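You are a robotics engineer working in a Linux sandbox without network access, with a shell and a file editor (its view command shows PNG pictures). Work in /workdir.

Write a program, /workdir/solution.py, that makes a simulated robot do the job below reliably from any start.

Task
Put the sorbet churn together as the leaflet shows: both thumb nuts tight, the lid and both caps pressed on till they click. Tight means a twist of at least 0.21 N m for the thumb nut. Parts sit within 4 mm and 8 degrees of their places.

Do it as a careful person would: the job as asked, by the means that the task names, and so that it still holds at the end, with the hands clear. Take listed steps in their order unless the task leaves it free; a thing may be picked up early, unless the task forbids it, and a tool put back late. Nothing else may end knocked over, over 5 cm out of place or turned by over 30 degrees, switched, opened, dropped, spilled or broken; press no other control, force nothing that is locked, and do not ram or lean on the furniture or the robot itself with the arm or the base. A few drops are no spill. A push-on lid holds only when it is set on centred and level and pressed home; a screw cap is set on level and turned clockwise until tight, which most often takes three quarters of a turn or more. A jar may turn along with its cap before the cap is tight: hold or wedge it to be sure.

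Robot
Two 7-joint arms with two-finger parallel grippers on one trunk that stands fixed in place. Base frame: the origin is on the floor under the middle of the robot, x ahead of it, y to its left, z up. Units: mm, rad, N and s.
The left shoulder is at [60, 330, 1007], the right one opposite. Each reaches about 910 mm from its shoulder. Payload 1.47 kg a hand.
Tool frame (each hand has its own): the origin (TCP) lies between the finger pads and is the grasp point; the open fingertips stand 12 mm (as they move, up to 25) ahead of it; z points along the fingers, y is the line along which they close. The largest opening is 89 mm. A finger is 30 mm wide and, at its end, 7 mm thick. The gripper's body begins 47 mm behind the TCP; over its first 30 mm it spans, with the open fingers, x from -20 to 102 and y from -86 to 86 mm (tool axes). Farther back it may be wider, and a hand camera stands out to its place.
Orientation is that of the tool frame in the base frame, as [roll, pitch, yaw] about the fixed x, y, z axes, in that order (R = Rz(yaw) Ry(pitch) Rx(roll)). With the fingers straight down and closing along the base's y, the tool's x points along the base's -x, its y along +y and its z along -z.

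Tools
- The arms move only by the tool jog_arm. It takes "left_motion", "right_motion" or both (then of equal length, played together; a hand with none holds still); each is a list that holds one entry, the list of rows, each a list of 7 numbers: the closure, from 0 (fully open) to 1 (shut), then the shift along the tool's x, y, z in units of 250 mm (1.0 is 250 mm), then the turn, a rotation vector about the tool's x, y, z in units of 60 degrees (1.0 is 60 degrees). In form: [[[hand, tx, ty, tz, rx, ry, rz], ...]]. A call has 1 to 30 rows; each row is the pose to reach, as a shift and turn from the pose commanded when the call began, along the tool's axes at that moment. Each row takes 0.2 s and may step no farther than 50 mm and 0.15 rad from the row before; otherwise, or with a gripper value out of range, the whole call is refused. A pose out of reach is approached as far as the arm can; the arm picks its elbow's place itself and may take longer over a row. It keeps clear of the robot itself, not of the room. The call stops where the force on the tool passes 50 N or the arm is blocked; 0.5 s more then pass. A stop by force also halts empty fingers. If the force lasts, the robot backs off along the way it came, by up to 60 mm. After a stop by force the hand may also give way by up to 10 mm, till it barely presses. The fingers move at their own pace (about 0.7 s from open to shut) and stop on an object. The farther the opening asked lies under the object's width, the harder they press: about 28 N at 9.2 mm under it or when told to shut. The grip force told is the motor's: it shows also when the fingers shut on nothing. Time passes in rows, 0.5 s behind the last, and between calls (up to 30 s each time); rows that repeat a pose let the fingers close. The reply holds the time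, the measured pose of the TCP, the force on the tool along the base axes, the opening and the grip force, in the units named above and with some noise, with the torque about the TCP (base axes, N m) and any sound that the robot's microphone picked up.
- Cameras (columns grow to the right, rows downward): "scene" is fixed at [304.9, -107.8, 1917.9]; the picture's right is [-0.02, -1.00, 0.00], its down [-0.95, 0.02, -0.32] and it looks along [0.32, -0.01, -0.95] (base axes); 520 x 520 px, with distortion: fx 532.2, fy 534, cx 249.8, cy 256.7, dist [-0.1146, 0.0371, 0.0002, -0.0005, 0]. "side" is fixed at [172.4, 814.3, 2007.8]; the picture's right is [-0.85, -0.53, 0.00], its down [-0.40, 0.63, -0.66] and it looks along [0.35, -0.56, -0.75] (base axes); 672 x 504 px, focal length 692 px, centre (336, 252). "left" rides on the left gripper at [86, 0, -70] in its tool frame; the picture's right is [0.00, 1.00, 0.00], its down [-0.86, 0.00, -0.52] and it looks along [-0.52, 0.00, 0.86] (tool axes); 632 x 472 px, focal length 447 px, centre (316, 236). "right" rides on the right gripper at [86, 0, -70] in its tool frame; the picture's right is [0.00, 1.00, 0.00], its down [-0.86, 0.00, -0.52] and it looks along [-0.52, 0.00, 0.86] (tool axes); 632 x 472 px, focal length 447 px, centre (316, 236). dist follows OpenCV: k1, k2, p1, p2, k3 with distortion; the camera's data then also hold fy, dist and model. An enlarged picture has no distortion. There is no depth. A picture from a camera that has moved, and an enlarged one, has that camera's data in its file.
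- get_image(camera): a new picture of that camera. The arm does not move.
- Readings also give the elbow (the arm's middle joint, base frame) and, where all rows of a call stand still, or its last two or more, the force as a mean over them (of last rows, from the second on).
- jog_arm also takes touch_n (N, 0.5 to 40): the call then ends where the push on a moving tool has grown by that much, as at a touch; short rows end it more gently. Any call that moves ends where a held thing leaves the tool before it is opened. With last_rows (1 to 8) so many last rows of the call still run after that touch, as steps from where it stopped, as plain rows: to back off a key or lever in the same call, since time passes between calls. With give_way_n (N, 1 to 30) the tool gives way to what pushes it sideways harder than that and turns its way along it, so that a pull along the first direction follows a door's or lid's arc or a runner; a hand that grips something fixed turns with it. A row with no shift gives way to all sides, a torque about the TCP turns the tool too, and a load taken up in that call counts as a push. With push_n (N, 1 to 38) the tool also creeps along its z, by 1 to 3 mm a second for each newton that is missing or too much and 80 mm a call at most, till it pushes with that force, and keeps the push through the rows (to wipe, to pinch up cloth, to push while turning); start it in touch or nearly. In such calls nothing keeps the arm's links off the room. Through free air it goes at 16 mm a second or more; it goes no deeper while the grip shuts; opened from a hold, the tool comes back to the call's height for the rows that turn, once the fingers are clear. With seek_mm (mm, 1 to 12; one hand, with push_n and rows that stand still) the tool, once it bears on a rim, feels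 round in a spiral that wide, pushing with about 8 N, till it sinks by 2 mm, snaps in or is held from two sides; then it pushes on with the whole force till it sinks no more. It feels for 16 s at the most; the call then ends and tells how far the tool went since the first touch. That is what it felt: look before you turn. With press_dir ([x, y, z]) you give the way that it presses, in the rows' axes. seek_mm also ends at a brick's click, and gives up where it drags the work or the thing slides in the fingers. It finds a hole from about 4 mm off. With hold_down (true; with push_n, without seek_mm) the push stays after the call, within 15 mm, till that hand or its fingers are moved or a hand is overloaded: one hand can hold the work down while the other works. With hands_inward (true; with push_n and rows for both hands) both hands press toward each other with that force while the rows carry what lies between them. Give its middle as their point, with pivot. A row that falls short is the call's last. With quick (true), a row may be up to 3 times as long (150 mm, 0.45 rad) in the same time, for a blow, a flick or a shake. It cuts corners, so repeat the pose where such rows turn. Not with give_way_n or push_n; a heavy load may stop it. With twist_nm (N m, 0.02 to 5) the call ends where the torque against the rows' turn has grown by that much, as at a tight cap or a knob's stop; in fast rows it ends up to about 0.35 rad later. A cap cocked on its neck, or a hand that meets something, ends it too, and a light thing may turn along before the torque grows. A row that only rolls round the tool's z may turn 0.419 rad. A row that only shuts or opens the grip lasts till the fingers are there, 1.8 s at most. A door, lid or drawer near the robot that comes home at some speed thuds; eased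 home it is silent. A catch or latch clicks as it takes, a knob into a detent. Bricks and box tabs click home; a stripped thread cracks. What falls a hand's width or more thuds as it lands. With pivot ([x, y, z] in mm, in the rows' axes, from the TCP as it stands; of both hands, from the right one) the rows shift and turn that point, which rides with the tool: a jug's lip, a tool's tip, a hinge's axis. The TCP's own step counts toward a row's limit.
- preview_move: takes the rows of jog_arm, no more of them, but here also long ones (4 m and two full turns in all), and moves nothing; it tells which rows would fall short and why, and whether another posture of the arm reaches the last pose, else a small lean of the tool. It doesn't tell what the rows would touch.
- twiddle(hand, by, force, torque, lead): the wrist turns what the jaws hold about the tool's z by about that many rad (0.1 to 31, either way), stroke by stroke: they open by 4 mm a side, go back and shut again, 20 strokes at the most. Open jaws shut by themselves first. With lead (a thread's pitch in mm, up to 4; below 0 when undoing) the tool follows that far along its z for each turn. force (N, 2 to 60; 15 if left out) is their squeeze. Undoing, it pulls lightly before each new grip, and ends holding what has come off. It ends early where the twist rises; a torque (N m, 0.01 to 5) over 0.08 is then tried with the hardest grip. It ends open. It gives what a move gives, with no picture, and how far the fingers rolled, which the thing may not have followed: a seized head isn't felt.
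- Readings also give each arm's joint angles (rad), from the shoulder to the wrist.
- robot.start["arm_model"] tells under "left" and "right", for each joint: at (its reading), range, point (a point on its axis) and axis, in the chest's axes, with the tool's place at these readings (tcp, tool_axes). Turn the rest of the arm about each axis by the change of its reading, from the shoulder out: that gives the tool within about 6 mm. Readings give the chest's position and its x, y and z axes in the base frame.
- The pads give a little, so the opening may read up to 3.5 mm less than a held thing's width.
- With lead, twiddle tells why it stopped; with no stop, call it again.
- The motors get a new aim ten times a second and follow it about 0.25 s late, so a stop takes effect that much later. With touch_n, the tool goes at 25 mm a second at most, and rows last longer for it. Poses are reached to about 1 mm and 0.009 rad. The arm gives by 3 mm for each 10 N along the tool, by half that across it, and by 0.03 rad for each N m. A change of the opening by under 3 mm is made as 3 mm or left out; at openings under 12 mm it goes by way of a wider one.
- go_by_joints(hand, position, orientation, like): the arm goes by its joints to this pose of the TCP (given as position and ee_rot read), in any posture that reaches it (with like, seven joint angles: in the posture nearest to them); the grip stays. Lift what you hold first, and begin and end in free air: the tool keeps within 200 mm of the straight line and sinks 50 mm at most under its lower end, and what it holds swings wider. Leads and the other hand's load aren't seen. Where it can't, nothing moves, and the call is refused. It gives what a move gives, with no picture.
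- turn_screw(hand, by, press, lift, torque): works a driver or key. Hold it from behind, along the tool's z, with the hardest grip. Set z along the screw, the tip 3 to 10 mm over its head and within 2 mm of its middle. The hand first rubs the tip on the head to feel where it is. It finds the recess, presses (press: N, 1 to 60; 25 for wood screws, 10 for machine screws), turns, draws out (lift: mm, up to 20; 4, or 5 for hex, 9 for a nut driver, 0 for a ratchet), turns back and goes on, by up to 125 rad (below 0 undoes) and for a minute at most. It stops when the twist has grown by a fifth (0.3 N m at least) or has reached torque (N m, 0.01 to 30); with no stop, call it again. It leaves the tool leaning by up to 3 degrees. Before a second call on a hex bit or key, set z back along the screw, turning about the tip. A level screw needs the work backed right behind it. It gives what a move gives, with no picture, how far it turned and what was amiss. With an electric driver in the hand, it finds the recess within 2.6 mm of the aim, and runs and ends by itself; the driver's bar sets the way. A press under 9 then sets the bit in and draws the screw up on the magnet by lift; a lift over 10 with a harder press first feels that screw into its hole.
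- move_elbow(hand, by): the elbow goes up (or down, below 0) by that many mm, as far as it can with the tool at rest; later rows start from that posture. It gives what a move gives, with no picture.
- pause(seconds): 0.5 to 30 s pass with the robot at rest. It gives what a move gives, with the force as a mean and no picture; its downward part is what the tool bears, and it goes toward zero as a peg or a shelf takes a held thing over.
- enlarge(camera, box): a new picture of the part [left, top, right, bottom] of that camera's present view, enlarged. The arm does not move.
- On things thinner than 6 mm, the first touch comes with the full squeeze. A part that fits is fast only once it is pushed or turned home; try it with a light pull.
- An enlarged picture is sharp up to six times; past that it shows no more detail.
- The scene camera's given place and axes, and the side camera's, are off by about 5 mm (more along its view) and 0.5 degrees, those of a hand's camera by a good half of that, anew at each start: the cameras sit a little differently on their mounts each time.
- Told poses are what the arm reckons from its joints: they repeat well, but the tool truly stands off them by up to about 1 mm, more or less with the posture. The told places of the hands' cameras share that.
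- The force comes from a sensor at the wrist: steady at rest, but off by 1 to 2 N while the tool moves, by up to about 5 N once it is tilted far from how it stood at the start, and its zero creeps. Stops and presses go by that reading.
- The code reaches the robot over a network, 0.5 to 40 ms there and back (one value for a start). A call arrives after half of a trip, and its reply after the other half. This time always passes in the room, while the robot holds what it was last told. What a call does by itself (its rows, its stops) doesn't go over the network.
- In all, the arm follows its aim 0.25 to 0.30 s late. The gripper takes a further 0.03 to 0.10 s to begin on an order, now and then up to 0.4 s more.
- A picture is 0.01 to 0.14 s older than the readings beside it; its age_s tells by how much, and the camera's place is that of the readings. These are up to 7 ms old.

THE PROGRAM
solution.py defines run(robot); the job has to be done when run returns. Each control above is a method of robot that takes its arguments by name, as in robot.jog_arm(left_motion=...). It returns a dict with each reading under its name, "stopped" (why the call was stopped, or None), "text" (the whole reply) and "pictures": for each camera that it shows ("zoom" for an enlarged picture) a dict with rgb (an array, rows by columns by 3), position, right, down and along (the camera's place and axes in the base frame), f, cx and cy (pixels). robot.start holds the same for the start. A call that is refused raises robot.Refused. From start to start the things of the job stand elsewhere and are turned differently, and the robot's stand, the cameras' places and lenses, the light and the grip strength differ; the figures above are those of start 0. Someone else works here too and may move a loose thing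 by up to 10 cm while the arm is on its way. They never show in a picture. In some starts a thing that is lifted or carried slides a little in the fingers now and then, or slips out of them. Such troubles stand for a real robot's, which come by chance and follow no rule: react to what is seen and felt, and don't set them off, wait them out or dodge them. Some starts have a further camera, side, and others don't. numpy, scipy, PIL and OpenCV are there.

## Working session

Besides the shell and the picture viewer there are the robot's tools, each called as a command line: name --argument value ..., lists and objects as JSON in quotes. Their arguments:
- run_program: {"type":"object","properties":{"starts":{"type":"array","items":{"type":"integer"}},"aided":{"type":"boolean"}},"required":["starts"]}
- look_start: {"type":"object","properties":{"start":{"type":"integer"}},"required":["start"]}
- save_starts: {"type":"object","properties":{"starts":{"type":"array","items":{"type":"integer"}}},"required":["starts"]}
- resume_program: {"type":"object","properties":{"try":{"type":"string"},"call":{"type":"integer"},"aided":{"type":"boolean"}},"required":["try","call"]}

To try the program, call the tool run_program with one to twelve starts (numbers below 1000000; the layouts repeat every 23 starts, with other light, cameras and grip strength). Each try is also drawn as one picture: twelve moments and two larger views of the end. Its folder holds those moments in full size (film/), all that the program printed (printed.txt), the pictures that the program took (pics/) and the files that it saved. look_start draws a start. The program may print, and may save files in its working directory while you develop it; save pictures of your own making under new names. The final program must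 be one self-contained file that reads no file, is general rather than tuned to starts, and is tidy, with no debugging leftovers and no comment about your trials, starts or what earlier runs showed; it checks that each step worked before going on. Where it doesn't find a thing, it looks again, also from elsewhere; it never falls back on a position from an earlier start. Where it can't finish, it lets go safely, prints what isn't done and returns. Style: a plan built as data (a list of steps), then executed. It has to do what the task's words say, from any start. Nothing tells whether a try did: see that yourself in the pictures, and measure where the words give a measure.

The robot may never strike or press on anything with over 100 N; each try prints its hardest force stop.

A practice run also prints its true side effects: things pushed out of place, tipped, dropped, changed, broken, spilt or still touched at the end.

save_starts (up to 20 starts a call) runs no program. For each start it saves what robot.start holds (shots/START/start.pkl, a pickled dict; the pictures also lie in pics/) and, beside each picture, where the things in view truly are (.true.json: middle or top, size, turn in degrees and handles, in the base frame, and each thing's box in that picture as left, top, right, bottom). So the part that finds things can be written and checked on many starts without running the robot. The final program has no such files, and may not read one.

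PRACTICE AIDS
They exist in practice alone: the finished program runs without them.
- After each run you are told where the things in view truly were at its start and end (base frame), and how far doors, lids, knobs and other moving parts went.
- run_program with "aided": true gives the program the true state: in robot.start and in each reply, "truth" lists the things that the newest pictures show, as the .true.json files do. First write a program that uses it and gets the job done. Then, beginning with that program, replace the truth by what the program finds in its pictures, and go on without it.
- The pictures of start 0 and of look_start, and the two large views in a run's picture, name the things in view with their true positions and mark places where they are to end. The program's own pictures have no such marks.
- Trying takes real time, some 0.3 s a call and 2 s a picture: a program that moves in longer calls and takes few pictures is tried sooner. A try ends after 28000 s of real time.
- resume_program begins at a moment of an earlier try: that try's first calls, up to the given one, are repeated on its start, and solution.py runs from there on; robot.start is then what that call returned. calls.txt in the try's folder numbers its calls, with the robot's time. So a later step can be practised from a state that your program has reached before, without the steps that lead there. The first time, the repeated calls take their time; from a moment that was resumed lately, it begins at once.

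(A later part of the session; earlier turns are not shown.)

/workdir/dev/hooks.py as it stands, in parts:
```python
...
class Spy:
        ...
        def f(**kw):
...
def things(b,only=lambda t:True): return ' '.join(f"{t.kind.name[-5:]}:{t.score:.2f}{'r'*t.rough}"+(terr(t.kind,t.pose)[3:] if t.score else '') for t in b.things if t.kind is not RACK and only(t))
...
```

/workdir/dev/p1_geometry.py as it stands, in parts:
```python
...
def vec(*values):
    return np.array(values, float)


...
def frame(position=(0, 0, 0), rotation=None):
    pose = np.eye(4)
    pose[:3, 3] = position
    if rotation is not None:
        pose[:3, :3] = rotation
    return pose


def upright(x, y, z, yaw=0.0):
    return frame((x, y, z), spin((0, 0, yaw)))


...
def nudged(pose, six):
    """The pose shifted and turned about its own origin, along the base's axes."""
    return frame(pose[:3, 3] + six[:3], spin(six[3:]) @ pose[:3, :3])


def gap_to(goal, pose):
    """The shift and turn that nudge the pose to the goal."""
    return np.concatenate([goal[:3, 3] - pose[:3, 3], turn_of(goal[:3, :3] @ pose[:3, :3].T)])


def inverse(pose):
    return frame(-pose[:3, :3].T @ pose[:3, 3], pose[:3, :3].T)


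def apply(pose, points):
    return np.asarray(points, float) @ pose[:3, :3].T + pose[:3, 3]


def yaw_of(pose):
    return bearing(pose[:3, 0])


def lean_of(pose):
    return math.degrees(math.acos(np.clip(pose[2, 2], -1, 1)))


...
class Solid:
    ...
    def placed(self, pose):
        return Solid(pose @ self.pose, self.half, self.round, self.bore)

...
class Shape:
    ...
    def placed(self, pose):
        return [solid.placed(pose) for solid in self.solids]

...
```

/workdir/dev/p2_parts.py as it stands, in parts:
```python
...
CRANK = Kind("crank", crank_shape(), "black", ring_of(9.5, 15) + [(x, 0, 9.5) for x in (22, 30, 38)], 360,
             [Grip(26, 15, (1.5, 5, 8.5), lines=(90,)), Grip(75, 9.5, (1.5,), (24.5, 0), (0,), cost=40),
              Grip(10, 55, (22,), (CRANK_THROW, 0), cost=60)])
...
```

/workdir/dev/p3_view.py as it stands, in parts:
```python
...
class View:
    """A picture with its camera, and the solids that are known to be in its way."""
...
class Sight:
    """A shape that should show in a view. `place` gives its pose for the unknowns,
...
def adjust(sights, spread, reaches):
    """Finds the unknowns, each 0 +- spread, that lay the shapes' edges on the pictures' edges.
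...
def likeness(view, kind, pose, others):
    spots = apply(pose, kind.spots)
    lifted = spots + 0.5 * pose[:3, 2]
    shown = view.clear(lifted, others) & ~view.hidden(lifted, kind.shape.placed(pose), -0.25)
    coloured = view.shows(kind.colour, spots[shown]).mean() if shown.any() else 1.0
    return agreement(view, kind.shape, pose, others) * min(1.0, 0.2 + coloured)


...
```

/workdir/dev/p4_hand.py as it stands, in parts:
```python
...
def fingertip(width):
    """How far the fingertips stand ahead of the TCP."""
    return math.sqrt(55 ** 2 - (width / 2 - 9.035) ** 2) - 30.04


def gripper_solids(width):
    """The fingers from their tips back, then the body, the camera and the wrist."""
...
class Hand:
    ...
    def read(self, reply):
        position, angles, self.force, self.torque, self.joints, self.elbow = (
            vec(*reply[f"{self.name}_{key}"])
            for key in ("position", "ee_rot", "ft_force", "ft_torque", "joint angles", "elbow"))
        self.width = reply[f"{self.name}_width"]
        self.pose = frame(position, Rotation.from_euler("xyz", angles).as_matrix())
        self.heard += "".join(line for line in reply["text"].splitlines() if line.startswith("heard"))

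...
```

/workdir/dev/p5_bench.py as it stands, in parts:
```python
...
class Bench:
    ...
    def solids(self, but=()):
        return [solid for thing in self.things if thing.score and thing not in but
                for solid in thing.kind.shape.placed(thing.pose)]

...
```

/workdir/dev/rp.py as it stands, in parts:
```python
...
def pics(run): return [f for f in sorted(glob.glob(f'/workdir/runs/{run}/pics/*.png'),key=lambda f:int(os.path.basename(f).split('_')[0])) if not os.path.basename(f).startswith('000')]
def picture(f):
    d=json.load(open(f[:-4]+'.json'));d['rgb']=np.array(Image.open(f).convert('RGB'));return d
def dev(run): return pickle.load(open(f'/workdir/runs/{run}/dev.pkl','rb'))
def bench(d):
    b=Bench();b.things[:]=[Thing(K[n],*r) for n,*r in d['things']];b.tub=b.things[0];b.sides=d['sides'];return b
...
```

```bash
cd /workdir/dev; sed -n 331,600p p7_job.py
```

```text
                finds = [refine(view, fit.kind, shifted(seat, height * UP), others, (1, 1, 2, 1, 1, 10), 3.0)
                         for seat in self.seats(fit)[::1 if fit.kind.period else 24] for height in (0, 4, 8)]
                pose, score = max(finds, key=lambda find: find[1])
                if score > SURE:
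                    part.pose, part.score, part.state, part.rough = pose, score, "perched", False

    def take_aim(self, hand, fit, lift):
        """Looks at the load and its place in one picture; gives the seat to go for."""
        for _ in range(3):
            seat, _ = self.planner.setting(hand, hand.load, hand.width, hand.held, self.seats(fit), lift)
            if seat is None:
                raise Trouble(f"the {fit.kind.name} can't be brought to its place")
            over = shifted(self.gates(fit, seat)[0], 15 * UP) @ inverse(hand.held)
            stands = [shifted(over, fit.aside[0] * toward(yaw_of(over)) + side * fit.aside[1] * over[:3, 1])
                      for side in (1, -1)]
            stand = max(stands, key=hand.margin)
            while self.room(hand, hand.between(stand, over, 8)) < 6:
                stand, over = shifted(stand, 5 * UP), shifted(over, 5 * UP)
            self.travel(hand, stand)
            view = self.look(hand)
            if not self.bench.tub.score:
                self.bench.seek(view, TUB)
                continue
            for guide in dict.fromkeys([guide for guide, _ in fit.gates] + [fit.on]):
                if guide is not TUB:
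                    self.bench.refit(view, self.bench.fitted(guide), guide.play, 2.0, 0.4)
            before, seat = seat, min(self.seats(fit), key=lambda pose: np.abs(gap_to(pose, seat)).max())
            if np.abs(gap_to(seat, before)).max() < 8:
                return seat
        raise Trouble("the tub is seen somewhere else each time")

    def insert(self, hand, fit, seat):
        """Brings the load down through the gates to its seat; tells whether it got there."""
        gates = self.gates(fit, seat)
        axis, tool = seat[:3, 2], inverse(hand.held)
        hand.reset()
        hand.heard = ""
        hand.go(shifted(gates[0] @ tool, max(12.0, self.height_over(hand, gates[0]) - 3) * UP), 10)
        idle = hand.force
        hand.descend(gates[0] @ tool, (8, 4))
        for gate in gates:
            if self.height_over(hand, gate) > 0.5 and not self.sink(hand, nudged(gate @ tool, hand.trim), gate, idle):
                return False
        beyond = shifted(hand.aim, -(self.height_over(hand, seat) + 7) * axis)
        if not self.sink(hand, beyond, seat, idle, fit.slack):
            return False
        for newtons in (12, 18, 24) if fit.click else ():
            hand.press(newtons)
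            if "snap" in hand.heard:
                break
        hand.relieve(idle)
        return "snap" in hand.heard or not fit.click

    @staticmethod
    def height_over(hand, goal):
        return (hand.pose @ hand.held - goal)[2, 3]

    def sink(self, hand, aim, goal, idle, slack=1.5):
        """Lowers the tool toward its aim, easing the load past edges; tells whether it reached the goal."""
        hand.follow(hand.between(hand.aim, aim, 2.0), touch_n=5)
        if self.height_over(hand, goal) >= slack:
            self.find_in_grip(hand, hand.look())
        for search in ({}, {}, {"seek_mm": 3}):
            before = self.height_over(hand, goal)
            if before < slack or "snap" in hand.heard:
                return True
            hand.press(8, **search)
            hand.relieve(idle)
            if slack < self.height_over(hand, goal) < before - 1:
                hand.shift((aim - hand.pose)[2, 3] * goal[:3, 2], 2.0, touch_n=5)
        return self.height_over(hand, goal) < slack

    def check_fitted(self, hand, part, seat):
        """Makes sure by sight that the part has stayed in its seat."""
        for look in (lambda: self.look(hand), lambda: self.look_down(part.position + (20, 0, 0), 400)):
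            if self.bench.refit(look(), part, part.kind.play, 3.0, 0.4):
                return
        part.state, part.score = "loose", 0.0
        raise Trouble(f"the {part.kind.name} is not in its seat")

    # Nuts

    def nut_on(self, hand):
        """The nut on the post on that hand's side, or None."""
        post = frame(post_of(self.bench.tub.pose, hand))
        return next((part for part in self.bench.churn() if part.kind is NUT and apart(part.pose, post) < 20), None)

    def straddle(self, hand, headings, lean, gap, alone=True):
        """Lowers the open jaws round the nut on that hand's side; gives the nut's height over the bar."""
        def tool(heading):
            return upright(*nut.position, heading + 90) @ hold_pose(NUT.grips[0], 0, 5.5, lean, 0)

        nut = self.nut_on(hand)
        if nut is None:
            raise Trouble("a thumb nut is missing from its post")
        heading = min(headings, key=lambda heading: hand.strain(tool(heading)) + headings.index(heading))
        for _ in range(2):
            self.travel(hand, shifted(tool(heading), 40 * UP), alone)
            hand.set_jaws(NUT.grips[0].width + 2 * gap)
            view = self.look(hand)
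            post, others = post_of(self.bench.tub.pose, hand), self.bench.solids([nut])
            pose, score = max((refine(view, NUT, frame(post + height * UP), others, (1, 1, 2, 1, 1, 0.01), 2.5)
                               for height in BAR_TOP + np.arange(0, 13, 3)), key=lambda find: find[1])
            if score >= SEEN or not alone:
                break
            self.look_down(post, 400)
            self.find(TUB)
        if score < 0.45:
            nut.state, nut.score = "loose", 0.0
            raise Trouble("the thumb nut is not on its post")
        nut.pose = frame(pose[:3, 3])
        hand.reset()
        hand.descend(tool(heading), (30, 22, 0))
        if hand.pose[2, 3] > tool(heading)[2, 3] + 3:
            raise Trouble("the fingers met the thumb nut")
        return pose[2, 3] - post[2] - BAR_TOP

    def mount_nut(self, side):
        """Sets a nut on its stud and spins it down until it bears on the bar."""
        hand, bore = self.hands[side], False
        tub = self.find(TUB)[0]
        if self.nut_on(hand) is None:
            x = apply(inverse(tub.pose), post_of(tub.pose, hand))[0]
            self.fit_part(Fit(NUT, TUB, (x, 0, 151.7), [(TUB, (x, 0, 159))], slack=2.3))
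        for _ in range(5):
            height = self.straddle(hand, [hand.azimuth(self.nut_on(hand).pose)], 0, 5)
            if bore and height < 3:
                return
            reply = hand.call("twiddle", hand=hand.name, by=20.0, force=8.0, torque=0.07, lead=PITCH)
            bore = "twist" in reply["text"]
            hand.opening = hand.width
            hand.reset()
            hand.set_jaws(NUT.grips[0].width + 10)
            hand.shift(40 * UP, 15)
            hand.unwind()
        raise Trouble("the thumb nut does not run down")

    def twist(self, hand):
        """Turns the nut between the open jaws clockwise; tells whether it then bore the torque that is wanted."""
        start, firm = hand.aim, 0
        idle = np.mean([hand.call("pause", seconds=0.5)[f"{hand.name}_ft_torque"][2] for _ in range(4)])
        hand.set_jaws(0)
        for _ in range(24):
            hand.follow([nudged(hand.aim, vec(0, 0, 0, 0, 0, -4))])
            firm += hand.torque[2] - idle > TIGHT
            if firm == 3:
                break
        hand.set_jaws(NUT.grips[0].width + 10)
        hand.go(start)
        return firm == 3

    def tighten_nut(self, side):
        """Turns a nut tight while the other hand's open jaws keep the tub from turning along."""
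        hand, helper = self.hands[side], self.hands[1 - side]
        tub = self.find(TUB)[0]
        outward = bearing(post_of(tub.pose, helper) - tub.position)
        self.straddle(helper, [outward + turn for turn in (0, 15, -15, 30, -30, 45, -45)], -10, 2)
        self.straddle(hand, [hand.azimuth(frame(post_of(tub.pose, hand))) + 40], 0, 5, alone=False)
        if not any(self.twist(hand) for _ in range(3)):
            raise Trouble("the thumb nut does not get tight")
        for either in self.hands:
            either.shift(40 * UP, 15)

    # Trouble

    def recover(self):
        """Brings the hands back to rest, empty."""
        for hand in self.hands:
            hand.call("pause", seconds=1.5)
            hand.reset()
            if hand.load is self.bench.tub:
                self.release(hand, "loose")
            elif hand.load:
                self.set_down(hand)
            elif not hand.resting:
                hand.set_jaws(hand.width + 4)
        for hand in self.hands:
            self.park(hand)
        for thing in self.bench.known():
            thing.rough = thing.state == "loose"

    def finish(self):
        """Lowers any load until it is borne, lets go of it, and rests the hands."""
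        for hand in self.hands:
            if hand.load:
                hand.reset()
                hand.shift((TABLE - self.lowest(hand, hand.pose)) * UP, 4, touch_n=4)
                self.release(hand, "loose")
            self.park(hand)


def pack_fit(yaw):
    x, y, _ = SLOT * toward(yaw)
    return Fit(PACK, TUB, (x, y, 14), [(TUB, (x, y, 87))], (yaw + 90,))


OVER_PADDLE = PADDLE, (0, 0, 156)
OVER_PIN = CRANK, (CRANK_THROW, 0, 59)

PLAN = [
    ("find the things", Job.find_all),
    ("calibrate the hand cameras", Job.calibrate_cameras),
    ("look at the parts", Job.survey),
    ("draw the tub within reach", Job.draw_tub),
    ("check the hand cameras", Job.calibrate_cameras),
    ("canister into the tub", Job.fit_part, Fit(CANISTER, TUB, (0, 0, 14), [(TUB, (0, 0, 87))])),
    *((f"freezer pack {number} into its slot", Job.fit_part, pack_fit(yaw))
      for number, yaw in enumerate((45, 315, 135, 225), 1)),
    ("paddle into the canister", Job.fit_part, Fit(PADDLE, TUB, (0, 0, 18), [(CANISTER, (0, 0, 103))])),
    ("lid pressed on", Job.fit_part,
     Fit(LID, TUB, (0, 0, 108), [OVER_PADDLE, (PADDLE, (0, 0, 141)), (CANISTER, (0, 0, 103))],
         aside=(-58, 0), click=True)),
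    ("cross bar over the posts", Job.fit_part,
     Fit(BAR, TUB, (0, 0, 132), [OVER_PADDLE, (PADDLE, (0, 0, 142)), (TUB, (0, 0, 158))], aside=(0, 32))),
    ("left thumb nut onto its stud", Job.mount_nut, 0),
    ("right thumb nut onto its stud", Job.mount_nut, 1),
    ("right thumb nut tight", Job.tighten_nut, 1),
    ("left thumb nut tight", Job.tighten_nut, 0),
    ("crank onto the paddle", Job.fit_part,
     Fit(CRANK, PADDLE, (0, 0, 128.5), [OVER_PADDLE, (PADDLE, (0, 0, 145.5))], (0, 180),
         aside=(0, 28), slack=3.0)),
    ("red cap pressed onto the hub", Job.fit_part, Fit(HUB_CAP, TUB, (0, 0, 162), [OVER_PADDLE], click=True)),
    ("wooden grip onto the pin", Job.fit_part, Fit(HANDLE, CRANK, (CRANK_THROW, 0, 9.5), [OVER_PIN])),
    ("green cap pressed onto the pin", Job.fit_part,
     Fit(GRIP_CAP, CRANK, (CRANK_THROW, 0, 46.3), [OVER_PIN], click=True)),
    ("hands clear", Job.finish),
]


def succeeds(name, action, *arguments):
    try:
        action(*arguments)
        return True
    except Trouble as trouble:
        print(f"{name}: {trouble}")
        return False


def attempt(job, name, action, *arguments, tries=5):
    """Carries out one step, anew after each trouble; tells whether it is done."""
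    for _ in range(tries):
        if succeeds(name, action, job, *arguments):
            return True
        if not any(succeeds("backing off", job.recover) for _ in range(2)):
            succeeds("letting go", job.finish)
    return False


def run(robot):
    job = Job(robot)
    for number, step in enumerate(PLAN):
        if not attempt(job, *step):
            attempt(job, *PLAN[-1])
            print("Not done:", "; ".join(name for name, *_ in PLAN[number:-1] or PLAN[-1:]))
            return
    print("The churn is put together.")
```

```bash
cd /workdir/dev; cat rp.py load.py ed.py build.sh; ls ../runs | tail -15; nproc
```

```text
exec(open('/workdir/dev/load.py').read())
import os
K={k.name:k for k in PARTS+(TRAY,LEAFLET,RACK)}
def pics(run): return [f for f in sorted(glob.glob(f'/workdir/runs/{run}/pics/*.png'),key=lambda f:int(os.path.basename(f).split('_')[0])) if not os.path.basename(f).startswith('000')]
def picture(f):
    d=json.load(open(f[:-4]+'.json'));d['rgb']=np.array(Image.open(f).convert('RGB'));return d
def dev(run): return pickle.load(open(f'/workdir/runs/{run}/dev.pkl','rb'))
def bench(d):
    b=Bench();b.things[:]=[Thing(K[n],*r) for n,*r in d['things']];b.tub=b.things[0];b.sides=d['sides'];return b
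def replay(run,call,D=None):
    D=D or dev(run);v=min(D['views'],key=lambda v:abs(v['call']-call));i=int(v['hand']=='right')
    view=View(picture(pics(run)[v['pic']-1]),[s.placed(v['pose']) for s in gripper_solids(v['width'])[:6]])
    view.pose=v['pose']@v['after']['hands'][i][0]
    return view,bench(v['before']),bench(v['after']),v
def show(view,b,k=1): return overlay(view,[(t.kind.shape,t.pose,b.solids([t])) for t in b.things if t.score and t.kind is not RACK],k)
import pickle,sys,json,time,glob
for f in sorted(glob.glob('/workdir/dev/p[0-9]_*.py')): exec(compile(open(f).read(),f,'exec'))
from PIL import Image
np.set_printoptions(precision=2,suppress=True,linewidth=170)
def overlay(view,items,k=1):
    im=cv2.resize((np.clip(view.rgb,0,1)*255).astype(np.uint8),None,fx=k,fy=k,interpolation=cv2.INTER_CUBIC)
    for shape,pose,*o in items:
        i,px,n=view.trace(shape,pose,*o)
        for p in px: cv2.circle(im,tuple(int(round(v)) for v in ((p+.5)*k-.5)*16),int(16*.8),(255,0,255),-1,cv2.LINE_AA,4)
    return im
def sheet(ims,out,cols=3,scale=1):
    h=max(i.shape[0] for i in ims);w=max(i.shape[1] for i in ims);rows=-(-len(ims)//cols)
    M=np.zeros((h*rows,w*cols,3),np.uint8)
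    for k,i in enumerate(ims): M[k//cols*h:k//cols*h+i.shape[0],k%cols*w:k%cols*w+i.shape[1]]=i
    if scale!=1: M=cv2.resize(M,None,fx=scale,fy=scale,interpolation=cv2.INTER_AREA)
    Image.fromarray(M).save(out)
def start(s): return pickle.load(open(f'/workdir/shots/{s}/start.pkl','rb'))
def true(s,cam='scene'): return json.load(open(f'/workdir/shots/{s}/pics/000_{cam}.true.json'))['things']
def sub(f,a,b):
    s=open(f).read();assert s.count(a)==1,(f,a,s.count(a));open(f,'w').write(s.replace(a,b))
def cut(f,a,b,new):
    s=open(f).read();assert s.count(a)==1,(f,a,s.count(a));i=s.index(a);j=s.index(b,i+1) if b else len(s);open(f,'w').write(s[:i]+new+s[j:])
#!/bin/bash
# build.sh [hook files...]: the source parts, then any dev files
cd /workdir/dev; cat p[0-9]_*.py "$@" > ../solution.py; python3 -m py_compile ../solution.py && wc -l ../solution.py
020_start18
020_start5
020_start9
021_start23
021_start25
021_start26
021_start27
021_start28
021_start30
021_start32
021_start34
021_start37
021_start38
021_start41
021_start42
2
```

```bash
cd /workdir/runs; grep -l "" 0{19,20,21}_*/log.txt | wc -l; grep -H -B3 "left the tool\|slipped out" 0{18,19,20,21}_*/log.txt | cut -c1-210 | head -70
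```

```text
26
021_start25/log.txt-  398 #193    plan 0.5s right [ 612.  -260.6  848.3] h91 t30 open58 at[0. 0.] margin165 berth10.0 score0.78 err[-1.   0.3 -0.5] yaw-0.1
021_start25/log.txt-  407 #200    in grip0 1.00 by [-0.   0.   0.  -0.   0.  -0.7] err[ 0.1 -0.6 -0.2] yaw0.4
021_start25/log.txt-  407 #200    grabbed w 43.7 f [ 0.1  0.5 -0.1] 0
021_start25/log.txt:  408 #201       < jog_arm stopped in row 3 (right hand): the held thing left the tool; the commanded pose is now the measured one
021_start25/log.txt:  408 #201    TROUBLE the freezer pack slipped out of the jaws
--
021_start25/log.txt-  552 #282    in grip0 0.84 by [-0.3  0.1  0.  -0.   0.  -0.2] err[-0.1  1.5 -0.4] yaw-0.3
021_start25/log.txt-  552 #282    grabbed w 43.9 f [0.2 0.8 0.7] 0
021_start25/log.txt-  556 #285       < move_elbow right hand out of reach, approached as far as the arm can: row 1
021_start25/log.txt:  561 #286       < jog_arm heard: thud | stopped in row 22 (right hand): the held thing left the tool; the commanded pose is now the measured one
021_start25/log.txt:  561 #286    TROUBLE the freezer pack slipped out of the jaws
--
021_start38/log.txt-  285 #120    plan 0.1s right [ 718.9 -386.6  843.3] h0 t18 open89 at[0. 0.] margin134 berth10.0 score0.93 err[-0.1  0.4 -0.3]
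021_start38/log.txt-  294 #127    in grip0 0.69 by [-0.  -0.4 -0.  -0.1  0.1  0.3] err[-0.1  0.4  0.2]
021_start38/log.txt-  294 #127    grabbed w 79.9 f [ 0.3 -0.6  0.1] 0
021_start38/log.txt:  297 #129       < jog_arm stopped in row 5 (right hand): the held thing left the tool; the commanded pose is now the measured one
021_start38/log.txt:  297 #129    TROUBLE the canister slipped out of the jaws
```

```bash
cd /workdir/runs; for r in 021_*; do echo $r $(grep "spot" $r/log.txt | head -1 | cut -c12-140); done; grep -H "press 8\|sink False" 021_*/log.txt | awk -F: '{print $1}' | uniq -c; for r in 28 30 34 37 38 42; do echo == $r; awk '/^ *[0-9]+ #[0-9]+ [A-Z]/{step=$3" "$4" "$5} /press 8|sink False/{print step, $0}' 021_start$r/log.txt | cut -c1-130 | head -12; done
```

```text
021_start23 spot 0.7s [ 627.5 -128.3 740. ] h31 t-0 -> ('[ 607.5 -118.3 740. ] h90 t-0', np.float64(0.2))
021_start25 spot 1.7s [647.7 -64.6 740.5] h1 t-0 -> ('[647.7 -64.6 740.5] h-70 t-0', 0.0)
021_start26 spot 3.1s [669.6 61.3 740. ] h2 t0 -> ('[659.6 31.3 740. ] h80 t0', 0.0)
021_start27 spot 2.4s [758.2 14.5 740.2] h-3 t0 -> ('[658.2 14.5 740.2] h-90 t0', 0.0)
021_start28 spot 1.4s [678.5 -17.3 740.1] h109 t0 -> ('[658.5 -17.3 740.1] h90 t0', 0.0)
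021_start30 spot 2.6s [679.2 -69.3 740. ] h9 t-0 -> ('[629.2 -69.3 740. ] h90 t-0', 0.0)
021_start32 spot 3.0s [ 716.7 -194.2 739.8] h4 t-0 -> ('[ 616.7 -164.2 739.8] h-50 t-0', np.float64(0.4))
021_start34 spot 0.0s [ 595. -117.5 739.7] h83 t0 -> False
021_start37 spot 0.0s [630.6 -45.6 739.8] h89 t0 -> False
021_start38 spot 21.4s [682. -55.6 739.9] h10 t0 -> ('[642. -55.6 739.9] h90 t0', np.float64(0.0))
021_start41 spot 1.9s [697.4 32.1 739.6] h170 t-0 -> ('[657.4 22.1 739.6] h90 t-0', np.float64(0.0))
021_start42 spot 1.8s [664.3 -32.6 739.8] h166 t0 -> ('[654.3 -12.6 739.8] h90 t0', 0.0)
     12 021_start27/log.txt
      7 021_start28/log.txt
      4 021_start30/log.txt
      4 021_start32/log.txt
     24 021_start34/log.txt
      8 021_start41/log.txt
      1 021_start42/log.txt
== 28
CRANK ONTO THE  1317 #626       press 8 {} [656.9 -20.6 924.7] [ 0.2 -0.8  0.5]
RED CAP PRESSED  1370 #661       press 8 {} [654.9 -19.9 936.6] [-0.1  2.2  5.8]
WOODEN GRIP ONTO  1424 #705       press 8 {} [659.8  32.9 984.6] [-0.6 -0.1  8.3]
WOODEN GRIP ONTO  1428 #710       press 8 {} [660.3  32.4 984.6] [-0.2 -0.3  8.6]
WOODEN GRIP ONTO  1449 #715       press 8 {'seek_mm': 3} [660.2  31.1 984.5] [0.9 1.1 9.1]
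WOODEN GRIP ONTO  1452 #719    sink False off [ 0.1 -1.4 45.1] f [0.4 0.9 2.5]
WOODEN GRIP ONTO  1465 #731       press 8 {} [660.5  33.5 970.1] [ 0.1 -0.7  0.9]
== 30
CRANK ONTO THE  1370 #625       press 8 {} [628.1 -64.9 935.5] [-0.4  1.2  7.5]
CRANK ONTO THE  1375 #630       press 8 {} [628.2 -64.6 935.4] [ 0.4 -0.4  7.1]
CRANK ONTO THE  1387 #635       press 8 {'seek_mm': 3} [628.5 -62.4 919.2] [-0.4 -0.4  0.8]
RED CAP PRESSED  1437 #669       press 8 {} [627.  -62.7 933.4] [-2.6  2.5  7.7]
== 34
CROSS BAR OVER   592 #317       press 8 {} [ 594.  -116.1  903.7] [ 0.  -0.3  2.5]
CRANK ONTO THE  1236 #579       press 8 {} [ 595.  -117.8  935.9] [-3.2 -0.3  7.6]
CRANK ONTO THE  1241 #584       press 8 {} [ 594.9 -117.7  935.9] [-1.5  0.2  7.8]
CRANK ONTO THE  1248 #589       press 8 {'seek_mm': 3} [ 594.4 -119.   919.9] [-0.6  0.5  1.1]
WOODEN GRIP ONTO  1355 #662       press 8 {} [603.4 -65.7 983.7] [0.2 1.  7.7]
WOODEN GRIP ONTO  1360 #667       press 8 {} [602.4 -65.5 983.6] [0.4 0.2 7.7]
WOODEN GRIP ONTO  1380 #672       press 8 {'seek_mm': 3} [602.2 -67.8 983.7] [0.7 1.9 7.9]
WOODEN GRIP ONTO  1382 #676    sink False off [-0.6 -2.5 44.3] f [ 0.1 -0.1  1.4]
WOODEN GRIP ONTO  1396 #688       press 8 {} [603.  -66.9 983.7] [0.3 0.4 7.8]
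WOODEN GRIP ONTO  1400 #693       press 8 {} [603.3 -66.5 983.4] [0.1 0.3 8.3]
WOODEN GRIP ONTO  1420 #698       press 8 {'seek_mm': 3} [600.2 -68.  983.8] [ 2.3 -1.5  6.9]
WOODEN GRIP ONTO  1424 #702    sink False off [-1.8 -1.1 44.6] f [0.5 0.3 1.9]
== 37
== 38
== 42
CRANK ONTO THE  1341 #645       press 8 {} [654.7 -14.8 928.6] [0.4 0.2 0.5]
```

```bash
cd /workdir/dev; cat > g1.py <<'EOF'
exec(open('/workdir/dev/rp.py').read())
NAMES={'tub':'churn tub','canister':'steel canister','paddle':'churn paddle','lid':'canister lid','tray':'baking tray'}
def terr(kind,pose,truth):
    tt=[x for x in truth if x['name']==NAMES.get(kind.name,kind.name)]
    if not tt: return None,None
    c=apply(pose,(24.5 if kind is CRANK else 0,0,kind.top/2))
    x=min(tt,key=lambda x:np.linalg.norm(c-x['centre']))
    return c-x['centre'],x['tilt']
def fitted(view,kind,others,pose0,tool,width,ahead,up,swing,spread):
    pinch=upright(*apply(tool,(0,0,fingertip(width)-6)),yaw_of(tool))
    start=nudged(frame(),vec(ahead,0,up,0,swing,0))@inverse(pinch)@pose0
    sight=Sight(view,kind.shape,lambda x:pinch@nudged(frame(),x)@start,others)
    pose=sight.place(adjust([sight],spread,np.geomspace(2.5,0.5,5)))
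    return likeness(view,kind,pose,others),pose
if __name__=='__main__':
  out=[]
  for run in sorted(os.path.basename(r) for r in glob.glob('/workdir/runs/021_*')):
    D=dev(run);P=pics(run);last=None
    for v in D['views']:
        i=int(v['hand']=='right');h=v['before']['hands'][i]
        if h[3] is None: last=None;continue
        b=bench(v['before']);load=b.things[h[3]];kind=load.kind
        view=View(picture(P[v['pic']-1]),[s.placed(v['pose']) for s in gripper_solids(v['width'])[:6]]);view.pose=v['pose']@h[0]
        others=b.solids([load])
        first=last is None or last!=(h[3],h[5])
        if first: held=v['after']['hands'][i][4];last=(h[3],h[5])
        pose0=v['pose']@held
        e0,tilt=terr(kind,pose0,v['truth'])
        if e0 is None: continue
        if first: ebase=e0
        res={}
        res['still']=fitted(view,kind,others,pose0,v['pose'],v['width'],0,0,0,(0.08,0.1,0.4,0.3,0.5,0.5))
        for s in (0,4,8,12): res[f'slid{s}']=fitted(view,kind,others,pose0,v['pose'],v['width'],0,-s,0,(0.3,0.1,2,0.3,1,0.5))
        out.append(dict(run=run,call=v['call'],kind=kind.name,first=first,dw=v['width']-h[5],e0=e0,de=e0-ebase,tilt=tilt,l0=likeness(view,kind,pose0,others),
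            res={k:(s,terr(kind,p,v['truth'])[0]-ebase,lean_of(p)) for k,(s,p) in res.items()}))
    print(run,len(out),flush=True)
  pickle.dump(out,open('/tmp/g1.pkl','wb'))
EOF
time python3 g1.py | tail -1
cat > t.py <<'EOF'
import pickle,numpy as np
np.set_printoptions(precision=1,suppress=True)
o=pickle.load(open('/tmp/g1.pkl','rb'))
slid=[r for r in o if abs(r['de'][2])>1.3]
rest=[r for r in o if abs(r['de'][2])<=1.3 and not r['first']]
print(len(slid),len(rest),'dw still',np.percentile([r['dw'] for r in rest],[0,2,10,50,90,100]).round(2).tolist())
for r in slid:
    k=max((k for k in r['res'] if k!='still'),key=lambda k:r['res'][k][0])
    print(r['run'][-2:],r['call'],r['kind'][-6:],f"dw{r['dw']:.1f}",r['de'],'T',r['tilt'],f"still{r['res']['still'][0]:.2f} best{r['res'][k][0]:.2f}",r['res'][k][1])
print('false gains')
for r in rest:
    for k,(s,e,l) in r['res'].items():
        if abs(e[2])>2 and s>r['res']['still'][0]+.08: print(r['run'][-2:],r['call'],r['kind'][-6:],f"dw{r['dw']:.1f}",r['de'],'T',r['tilt'],f"still{r['res']['still'][0]:.2f} {k} {s:.2f}",e);break
import collections
for k in {r['kind'] for r in rest}: print(k,np.percentile([r['res']['still'][0] for r in rest if r['kind']==k],[0,10,50]).round(2).tolist(),end='; ')
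EOF
python3 t.py
```

```text
021_start42 297
11 143 dw still [-0.4, -0.05, 0.0, 0.0, 0.0, 0.0]
27 150 r pack dw0.0 [ 2.1 -1.   1.6] T 1 still0.65 best0.84 [ 1.2 -0.8  0.6]
27 157 r pack dw0.0 [ 1.9 -0.7  1.3] T 2 still0.64 best0.70 [ 0.9 -0.4  0.6]
28 158 r pack dw-0.3 [0.5 0.1 5.2] T 0 still0.71 best0.77 [ 0.2  0.8 -5.9]
28 191 r pack dw-0.3 [-0.3 -0.7  2.6] T 0 still0.76 best0.83 [ 0.1 -0.3  0.6]
34 423 mb nut dw0.0 [1.1 0.7 1.6] T 1 still0.75 best0.85 [0.7 0.9 0.6]
38 292 r pack dw-0.5 [ 0.2 -0.3  5.7] T 0 still0.60 best0.78 [-0.4 -1.  -5.8]
41 470 mb nut dw-1.9 [ 2.3 -0.2  1.4] T 0 still0.18 best0.38 [ 2.1 -0.2  3.6]
41 489 mb nut dw-1.0 [ 1.  -0.6  2.7] T 9 still0.31 best0.37 [ 0.7 -0.5  2.5]
41 495 mb nut dw-1.4 [ 1.7 -0.4  3. ] T 6 still0.33 best0.49 [ 1.2 -0.2  1.8]
41 509 mb nut dw-1.9 [0.5 0.3 2.4] T 3 still0.50 best0.56 [0.3 0.3 2. ]
41 581 mb nut dw0.8 [0.1 0.6 2.2] T 9 still0.38 best0.54 [0.1 0.6 0.9]
false gains
23 175 r pack dw0.0 [ 0.2  0.2 -0.5] T 1 still0.53 slid4 0.65 [-0.   0.7 -4.2]
26 170 r pack dw0.0 [ 0.3  0.2 -0.3] T 1 still0.73 slid8 0.81 [ 0.2  0.7 -7.1]
27 176 r pack dw0.0 [ 2.8 -2.7  0.3] T 6 still0.17 slid8 0.80 [ 0.1 -0.3 -5.8]
27 201 r pack dw0.0 [ 2.8 -2.4  0.4] T 7 still0.24 slid8 0.78 [ 0.3 -0.5 -4.4]
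28 364 ss bar dw-0.4 [-0.9 -0.4  0.9] T 2 still0.34 slid4 0.61 [-0.9 -0.5 -2.3]
30 156 r pack dw0.0 [ 1.5 -1.  -0.3] T 0 still0.54 slid8 0.65 [ 1.4 -1.5 -7.8]
32 163 r pack dw0.0 [-1.3 -0.7  0.4] T 1 still0.19 slid12 0.69 [ -0.8  -0.6 -11.9]
32 264 r pack dw0.0 [-1.1 -0.3  0.4] T 0 still0.17 slid8 0.71 [-0.7 -0.2 -6.7]
34 307 ss bar dw0.0 [ 0.1 -0.1 -0.4] T 0 still0.70 slid0 0.79 [ 0.1 -0.3 -2.4]
34 316 ss bar dw0.0 [ 0.3  0.4 -0.5] T 0 still0.67 slid4 0.92 [ 0.3  0.1 -2.2]
37 169 r pack dw0.0 [-0.1 -0.2  0.1] T 0 still0.67 slid4 0.84 [-0.5 -0.7 -4.9]
42 237 r pack dw0.0 [-0.4  0.1 -0.6] T 0 still0.75 slid4 0.83 [-0.8 -0.4 -5. ]
freezer pack [0.17, 0.37, 0.78]; wooden grip [0.75, 0.78, 0.85]; cross bar [0.34, 0.61, 0.81]; green grip cap [0.98, 0.98, 1.0]; red hub cap [0.56, 0.66, 0.92]; thumb nut [0.29, 0.54, 0.83]; crank [0.71, 0.72, 0.76]; canister [0.63, 0.69, 0.84]; paddle [0.62, 0.64, 0.69]; lid [0.66, 0.68, 0.79]; 
real	1m59.707s
user	1m54.496s
sys	0m3.686s
```

```bash
cd /workdir/dev; cat > g2.py <<'EOF'
exec(open('/workdir/dev/g1.py').read().split("if __name__")[0])
import multiprocessing as mp
HELD=[(0,0,s) for s in (0,2,-2,5,-5,9,-9)],(0.7,0.1,0.1,0.3,1.2,0.6)
SLID=[(0,-d,s) for d in (0,4,8) for s in (0,6,-6,14,-14)],(0.7,0.1,2,0.3,2.5,0.6)
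def one(run):
    out=[]
    D=dev(run);P=pics(run);last=None
    for v in D['views']:
        i=int(v['hand']=='right');h=v['before']['hands'][i]
        if h[3] is None: last=None;continue
        b=bench(v['before']);load=b.things[h[3]];kind=load.kind
        first=last is None or last!=(h[3],h[5])
        if first: held0=held=v['after']['hands'][i][4];last=(h[3],h[5]);w=v['width']
        e0,tilt=terr(kind,v['pose']@held0,v['truth'])
        if e0 is None: continue
        if first: ebase=e0;continue
        view=View(picture(P[v['pic']-1]),[s.placed(v['pose']) for s in gripper_solids(v['width'])[:6]]);view.pose=v['pose']@h[0]
        others=b.solids([load])
        starts,spread=SLID if abs(v['width']-w)>.15 else HELD
        w=v['width'];pose0=v['pose']@held
        finds=[(likeness(view,kind,pose0,others)+.05,pose0)]
        for st in starts:
            s,p=fitted(view,kind,others,pose0,v['pose'],v['width'],*st,spread)
            g=gap_to(p,pose0)
            finds.append((s-0.02*np.linalg.norm(g[:2])-0.004*abs(g[2])-0.004*np.linalg.norm(g[3:5]),p))
        s,p=max(finds,key=lambda f:f[0])
        if s>.45: held=inverse(v['pose'])@p
        p=v['pose']@held
        out.append(dict(run=run,call=v['call'],kind=kind.name,dw=v['width']-h[5],none=e0-ebase,tilt=tilt,s=s,s0=finds[0][0],new=terr(kind,p,v['truth'])[0]-ebase,lean=lean_of(p),
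            old=terr(kind,v['pose']@v['after']['hands'][i][4],v['truth'])[0]-ebase))
    return out
if __name__=='__main__':
    o=sum(mp.Pool(2).map(one,sorted(os.path.basename(r) for r in glob.glob('/workdir/runs/021_*'))),[])
    np.set_printoptions(precision=1,suppress=True)
    for k in ('none','old','new'): print(k,np.percentile([np.linalg.norm(r[k][:2]) for r in o],[50,80,90,95,100]).round(2).tolist(),np.percentile([abs(r[k][2]) for r in o],[50,80,90,95,100]).round(2).tolist())
    for r in o:
        if np.linalg.norm(r['new'][:2])>1.3 or abs(r['new'][2])>2 or abs(r['lean']-r['tilt'])>2.2: print(r['run'][-2:],r['call'],r['kind'][-6:],f"dw{r['dw']:.1f}",r['none'],r['new'],'T',r['tilt'],f"lean{r['lean']:.1f} s0 {r['s0']:.2f} s {r['s']:.2f}")
EOF
time python3 g2.py
```

```text
none [0.69, 1.11, 1.55, 2.2, 4.62] [0.3, 0.52, 0.89, 1.61, 5.7]
old [0.71, 1.09, 1.39, 2.28, 8.23] [0.48, 1.18, 2.2, 4.48, 12.08]
new [0.74, 1.08, 1.32, 1.56, 2.31] [0.28, 0.6, 0.79, 1.1, 2.3]
23 243 r pack dw0.0 [-1.4 -2.2  0.2] [-1.1 -1.6  0.1] T 0 lean0.7 s0 0.67 s 0.91
25 173 r pack dw0.0 [-0.3 -1.  -0.4] [-1.1 -0.8 -0.3] T 0 lean1.0 s0 0.51 s 0.81
26 237 r pack dw0.0 [-0.1 -1.7  0. ] [-0.2 -1.6  0.1] T 0 lean0.6 s0 0.62 s 0.77
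27 150 r pack dw0.0 [ 2.1 -1.   1.6] [ 1.6 -0.9  1.6] T 1 lean0.5 s0 0.54 s 0.62
27 157 r pack dw0.0 [ 1.9 -0.7  1.3] [ 1.3 -0.6  1.4] T 2 lean2.0 s0 0.67 s 0.67
27 183 r pack dw0.0 [ 3.8 -2.6  0.2] [ 1.8 -0.8  0.7] T 6 lean6.3 s0 0.64 s 0.77
28 158 r pack dw-0.3 [0.5 0.1 5.2] [ 0.2  0.9 -2.3] T 0 lean0.4 s0 0.46 s 0.77
28 224 r pack dw0.0 [-1.  -0.6  0.3] [-1.1 -0.7  0.4] T 0 lean0.7 s0 0.74 s 0.93
28 257 r pack dw0.0 [ 0.  -1.  -0.1] [ 0.7 -1.8 -0.2] T 0 lean0.9 s0 0.20 s 0.90
28 653 ub cap dw0.0 [-0.2  1.  -0.5] [-0.2  1.1 -0.9] T 1 lean4.8 s0 0.77 s 0.91
28 660 ub cap dw0.0 [-0.3  0.9 -0.1] [-0.4  0.9 -0.5] T 1 lean4.2 s0 0.69 s 0.69
30 223 r pack dw0.0 [-1.2 -1.1 -0.2] [-1.2 -1.2 -0.2] T 0 lean0.7 s0 0.70 s 0.82
32 163 r pack dw0.0 [-1.3 -0.7  0.4] [-1.3 -0.7  0.4] T 1 lean0.2 s0 0.20 s 0.20
34 167 r pack dw0.0 [-0.5 -1.  -0.3] [-0.8 -1.3 -0.3] T 0 lean0.2 s0 0.63 s 0.88
37 204 r pack dw0.0 [-0.6 -1.   0.1] [-0.8 -1.   0.1] T 1 lean0.2 s0 0.70 s 0.96
37 564 crank dw0.0 [ 1.4 -0.1  0.3] [ 1.4 -0.1  0.3] T 0 lean0.2 s0 0.80 s 0.80
37 663 ip cap dw0.0 [1.1 1.  0.5] [1.1 1.  0.5] T 1 lean1.3 s0 1.05 s 1.05
38 259 r pack dw0.0 [ 0.4 -2.2 -0.2] [ 1.  -1.5 -0.2] T 0 lean0.6 s0 0.28 s 0.92
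38 292 r pack dw-0.5 [ 0.2 -0.3  5.7] [-0.3 -0.9 -2.1] T 0 lean0.3 s0 0.62 s 0.80
41 217 r pack dw0.0 [-0.6 -2.1 -0.2] [-0.7 -2.2 -0.1] T 0 lean1.3 s0 0.72 s 0.80
41 318 lid dw0.0 [-1.1  0.7 -0.3] [-1.1  0.8 -0.2] T 0 lean0.8 s0 0.73 s 0.75
41 463 mb nut dw-0.4 [1.4 0.3 0.1] [0.7 0.5 0.3] T 4 lean0.6 s0 0.33 s 0.78
41 489 mb nut dw-1.0 [ 1.  -0.6  2.7] [-0.7  0.2 -0.8] T 9 lean1.4 s0 0.46 s 0.56
41 495 mb nut dw-1.4 [ 1.7 -0.4  3. ] [ 0.2  0.3 -0.5] T 6 lean2.8 s0 0.56 s 0.77
41 509 mb nut dw-1.9 [0.5 0.3 2.4] [-1.   1.  -1.1] T 3 lean2.5 s0 0.86 s 0.86
41 581 mb nut dw0.8 [0.1 0.6 2.2] [0.1 0.5 0.8] T 9 lean0.3 s0 0.40 s 0.55
42 672 ub cap dw0.0 [ 0.2  0.4 -0.5] [-0.2  0.6 -1.3] T 0 lean7.4 s0 0.90 s 0.91
real	0m48.440s
user	1m26.125s
sys	0m2.255s
```

```bash
cd /workdir/runs; for r in 30 34; do awk '/CRANK ONTO/{p=1} /RED CAP/{p=0} p' 021_start$r/log.txt | grep -v "plan\|move_elbow" | cut -c1-150; done; for r in 23 28 37 38 42; do awk '/CRANK ONTO/{p=1} /RED CAP/{p=0} p' 021_start$r/log.txt | grep "refit paddle\|in grip\|insert" | cut -c1-150; done
```

```text
 1322 #592 CRANK ONTO THE PADDLE (real 2612s cpu 205)
 1351 #610    in grip0 0.78 by [ 0.1 -0.1 -0.  -0.  -0.1  0.1] err[ 0.2  0.6 -0.1] yaw0.2
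 1351 #610    grabbed w 25.9 f [ 0.4 -0.6 -0.3] 0
 1358 #616    in grip 0.75 by [ 0.   0.  -0.1 -0.  -0.2 -0.2] err[-0.1  0.3  0.3] yaw0.3
 1358 #616       refit paddle 0.95 by [ 0.  -0.3 -0.   0.1  0.   0. ] err[-0.6 -0.9 -0.4] yaw0.9
 1364 #620    sink True off [-0.  -0.  -0.5] f [0.4 0.2 0. ]
 1366 #621    sink True off [ 0.  -0.1 -0.8] f [ 0.3  0.1 -0.3]
 1367 #622       touch [628.1 -64.8 935.6] [ 0.7 -0.6  0.2]
 1368 #624    in grip 0.77 by [ 0.  -0.  -0.3 -0.  -0.2  0. ] err[ 0.4  0.8 -0.2] yaw-0.2
 1370 #625       press 8 {} [628.1 -64.9 935.5] [-0.4  1.2  7.5]
 1375 #630       press 8 {} [628.2 -64.6 935.4] [ 0.4 -0.4  7.1]
 1387 #635       < jog_arm the left tool went since the first touch: [-0.1, 2.1, -16.2] | stopped in row 6 (left hand): it sank and bears again, or is
 1387 #635       press 8 {'seek_mm': 3} [628.5 -62.4 919.2] [-0.4 -0.4  0.8]
 1387 #635    sink True off [ 1.   1.3 -1.2] f [-0.4  0.2  1.3]
 1387 #635    insert True off [ 1.   1.3 -1.2] [628.5 -62.4 919.2] h-93 t18 w 25.9
 1391 #639       refit crank 0.77 by [-0.9 -0.2 -0.  -0.4  0.5  0.1] err[ 0.2 -0.4  1.1] yaw0.1 T2
 1185 #545 CRANK ONTO THE PADDLE (real 2553s cpu 189)
 1218 #564    in grip0 0.77 by [ 0.7  0.3  0.  -0.   0.1  0.3] err[ 0.2 -1.2  0.1] yaw0.3
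 1218 #564    grabbed w 26.0 f [-0.6  0.9  0.2] 0
 1225 #570    in grip 0.78 by [ 0.  -0.   0.  -0.1 -0.   0.1] err[ 0.4 -0.9  0.4] yaw0.5 T1
 1225 #570       refit paddle 0.90 by [ 0.2 -0.2  0.   0.1  0.  -0.3] err[-1.   2.3 -0.3] yaw-0.2
 1230 #574    sink True off [-0.1 -0.5  0.8] f [ 0.8  0.  -0.1]
 1232 #575    sink True off [ 0.2 -0.4 -0. ] f [ 0.3  0.2 -0.5]
 1233 #576       touch [ 594.6 -117.8  936.1] [-0.9  0.8  0.4]
 1234 #578    in grip 0.78 by [-0.1  0.  -0.1 -0.   0.2 -0. ] err[-0.2 -1.3  0.6] yaw-0.0
 1236 #579       press 8 {} [ 595.  -117.8  935.9] [-3.2 -0.3  7.6]
 1241 #584       press 8 {} [ 594.9 -117.7  935.9] [-1.5  0.2  7.8]
 1248 #589       < jog_arm the right tool went since the first touch: [-0.6, -1.4, -15.8] | stopped in row 6 (right hand): it sank and bears again, or
 1248 #589       press 8 {'seek_mm': 3} [ 594.4 -119.   919.9] [-0.6  0.5  1.1]
 1248 #589    sink True off [ 0.5 -1.8 -0.4] f [ 0.8 -0.2  1. ]
 1248 #589    insert True off [ 0.5 -1.8 -0.4] [ 594.4 -119.   919.9] h82 t19 w 26.0
 1252 #593       refit crank 0.83 by [-0.  -0.4 -0.  -0.7  0.2  0.9] err[-0.2 -0.4  1.5] yaw0.1 T2
 1298 #611    in grip0 0.76 by [ 0.7  0.4 -0.   0.1 -0.1 -0.7] err[ 0.2  0.7 -0.2] yaw-0.1
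 1306 #617    in grip 0.76 by [ 0.   0.1 -0.1  0.  -0.1 -0.1] err[ 1.2  0.8 -0.2] yaw0.0
 1306 #617       refit paddle 0.56 by [-0.2 -0.7 -0.   0.3 -0.1 -0.3] err[ 1.5  0.1 -0.5] yaw3.1
 1315 #625    in grip 0.78 by [ 0.  -0.   0.1 -0.  -0.2  0.2] err[ 0.7  0.7 -0.2] yaw-0.5 T1
 1319 #627    insert True off [ 0.1  0.6 -1.3] [656.9 -20.5 919.1] h-93 t18 w 26.0
 1201 #558    in grip0 0.79 by [ 0.  -0.   0.  -0.   0.  -0.4] err[-1.3  0.9 -0.2] yaw-0.4
 1208 #564    in grip 0.77 by [-0.1 -0.   0.1 -0.   0.2 -0. ] err[0.1 0.8 0. ] yaw0.5
 1208 #564       refit paddle 0.91 by [ 0.1 -0.5 -0.   0.2  0.1  0.1] err[ 0.5  1.1 -0.2] yaw-0.2
 1218 #570    insert True off [ 0.  -0.5 -1.3] [630.5 -46.7 922.4] h-89 t18 w 26.0
 1455 #680    in grip0 0.81 by [ 0.5 -0.1  0.   0.1  0.   0.1] err[ 0.7 -0.2 -0.4] yaw-0.1
 1464 #686    in grip 0.84 by [-0.1  0.   0.3  0.1  0.2  0.1] err[-0.2 -0.2 -0.5] yaw-0.4
 1464 #686       refit paddle 0.83 by [-0.6 -0.6  0.   0.3 -0.3 -0.6] err[ 0.5  1.  -0.3] yaw-2.3
 1474 #692    insert True off [ 0.4  0.1 -0.8] [641.1 -54.9 922.5] h86 t19 w 25.9
 1320 #630    in grip0 0.74 by [-0.2 -0.1  0.  -0.1  0.1  0. ] err[-0.  -0.3 -0.1] yaw0.3
 1329 #636    in grip 0.74 by [-0.1 -0.   0.1 -0.   0.2 -0. ] err[-0.5  0.3  0.1] yaw0.4
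 1329 #636       refit paddle 0.00 by [-0.4  0.2 -0.  -0.1 -0.2 -0.2] err[ 0.4  0.  -0.4] yaw-0.5
 1338 #644    in grip 0.69 by [-0.  -0.   0.2 -0.   0.1 -0.2] err[-0.3  0.7  0.3] yaw0.5 T2
 1342 #646    insert True off [-0.3  0.5 -0.6] [654.4 -14.7 923. ] h-87 t18 w 25.9
```

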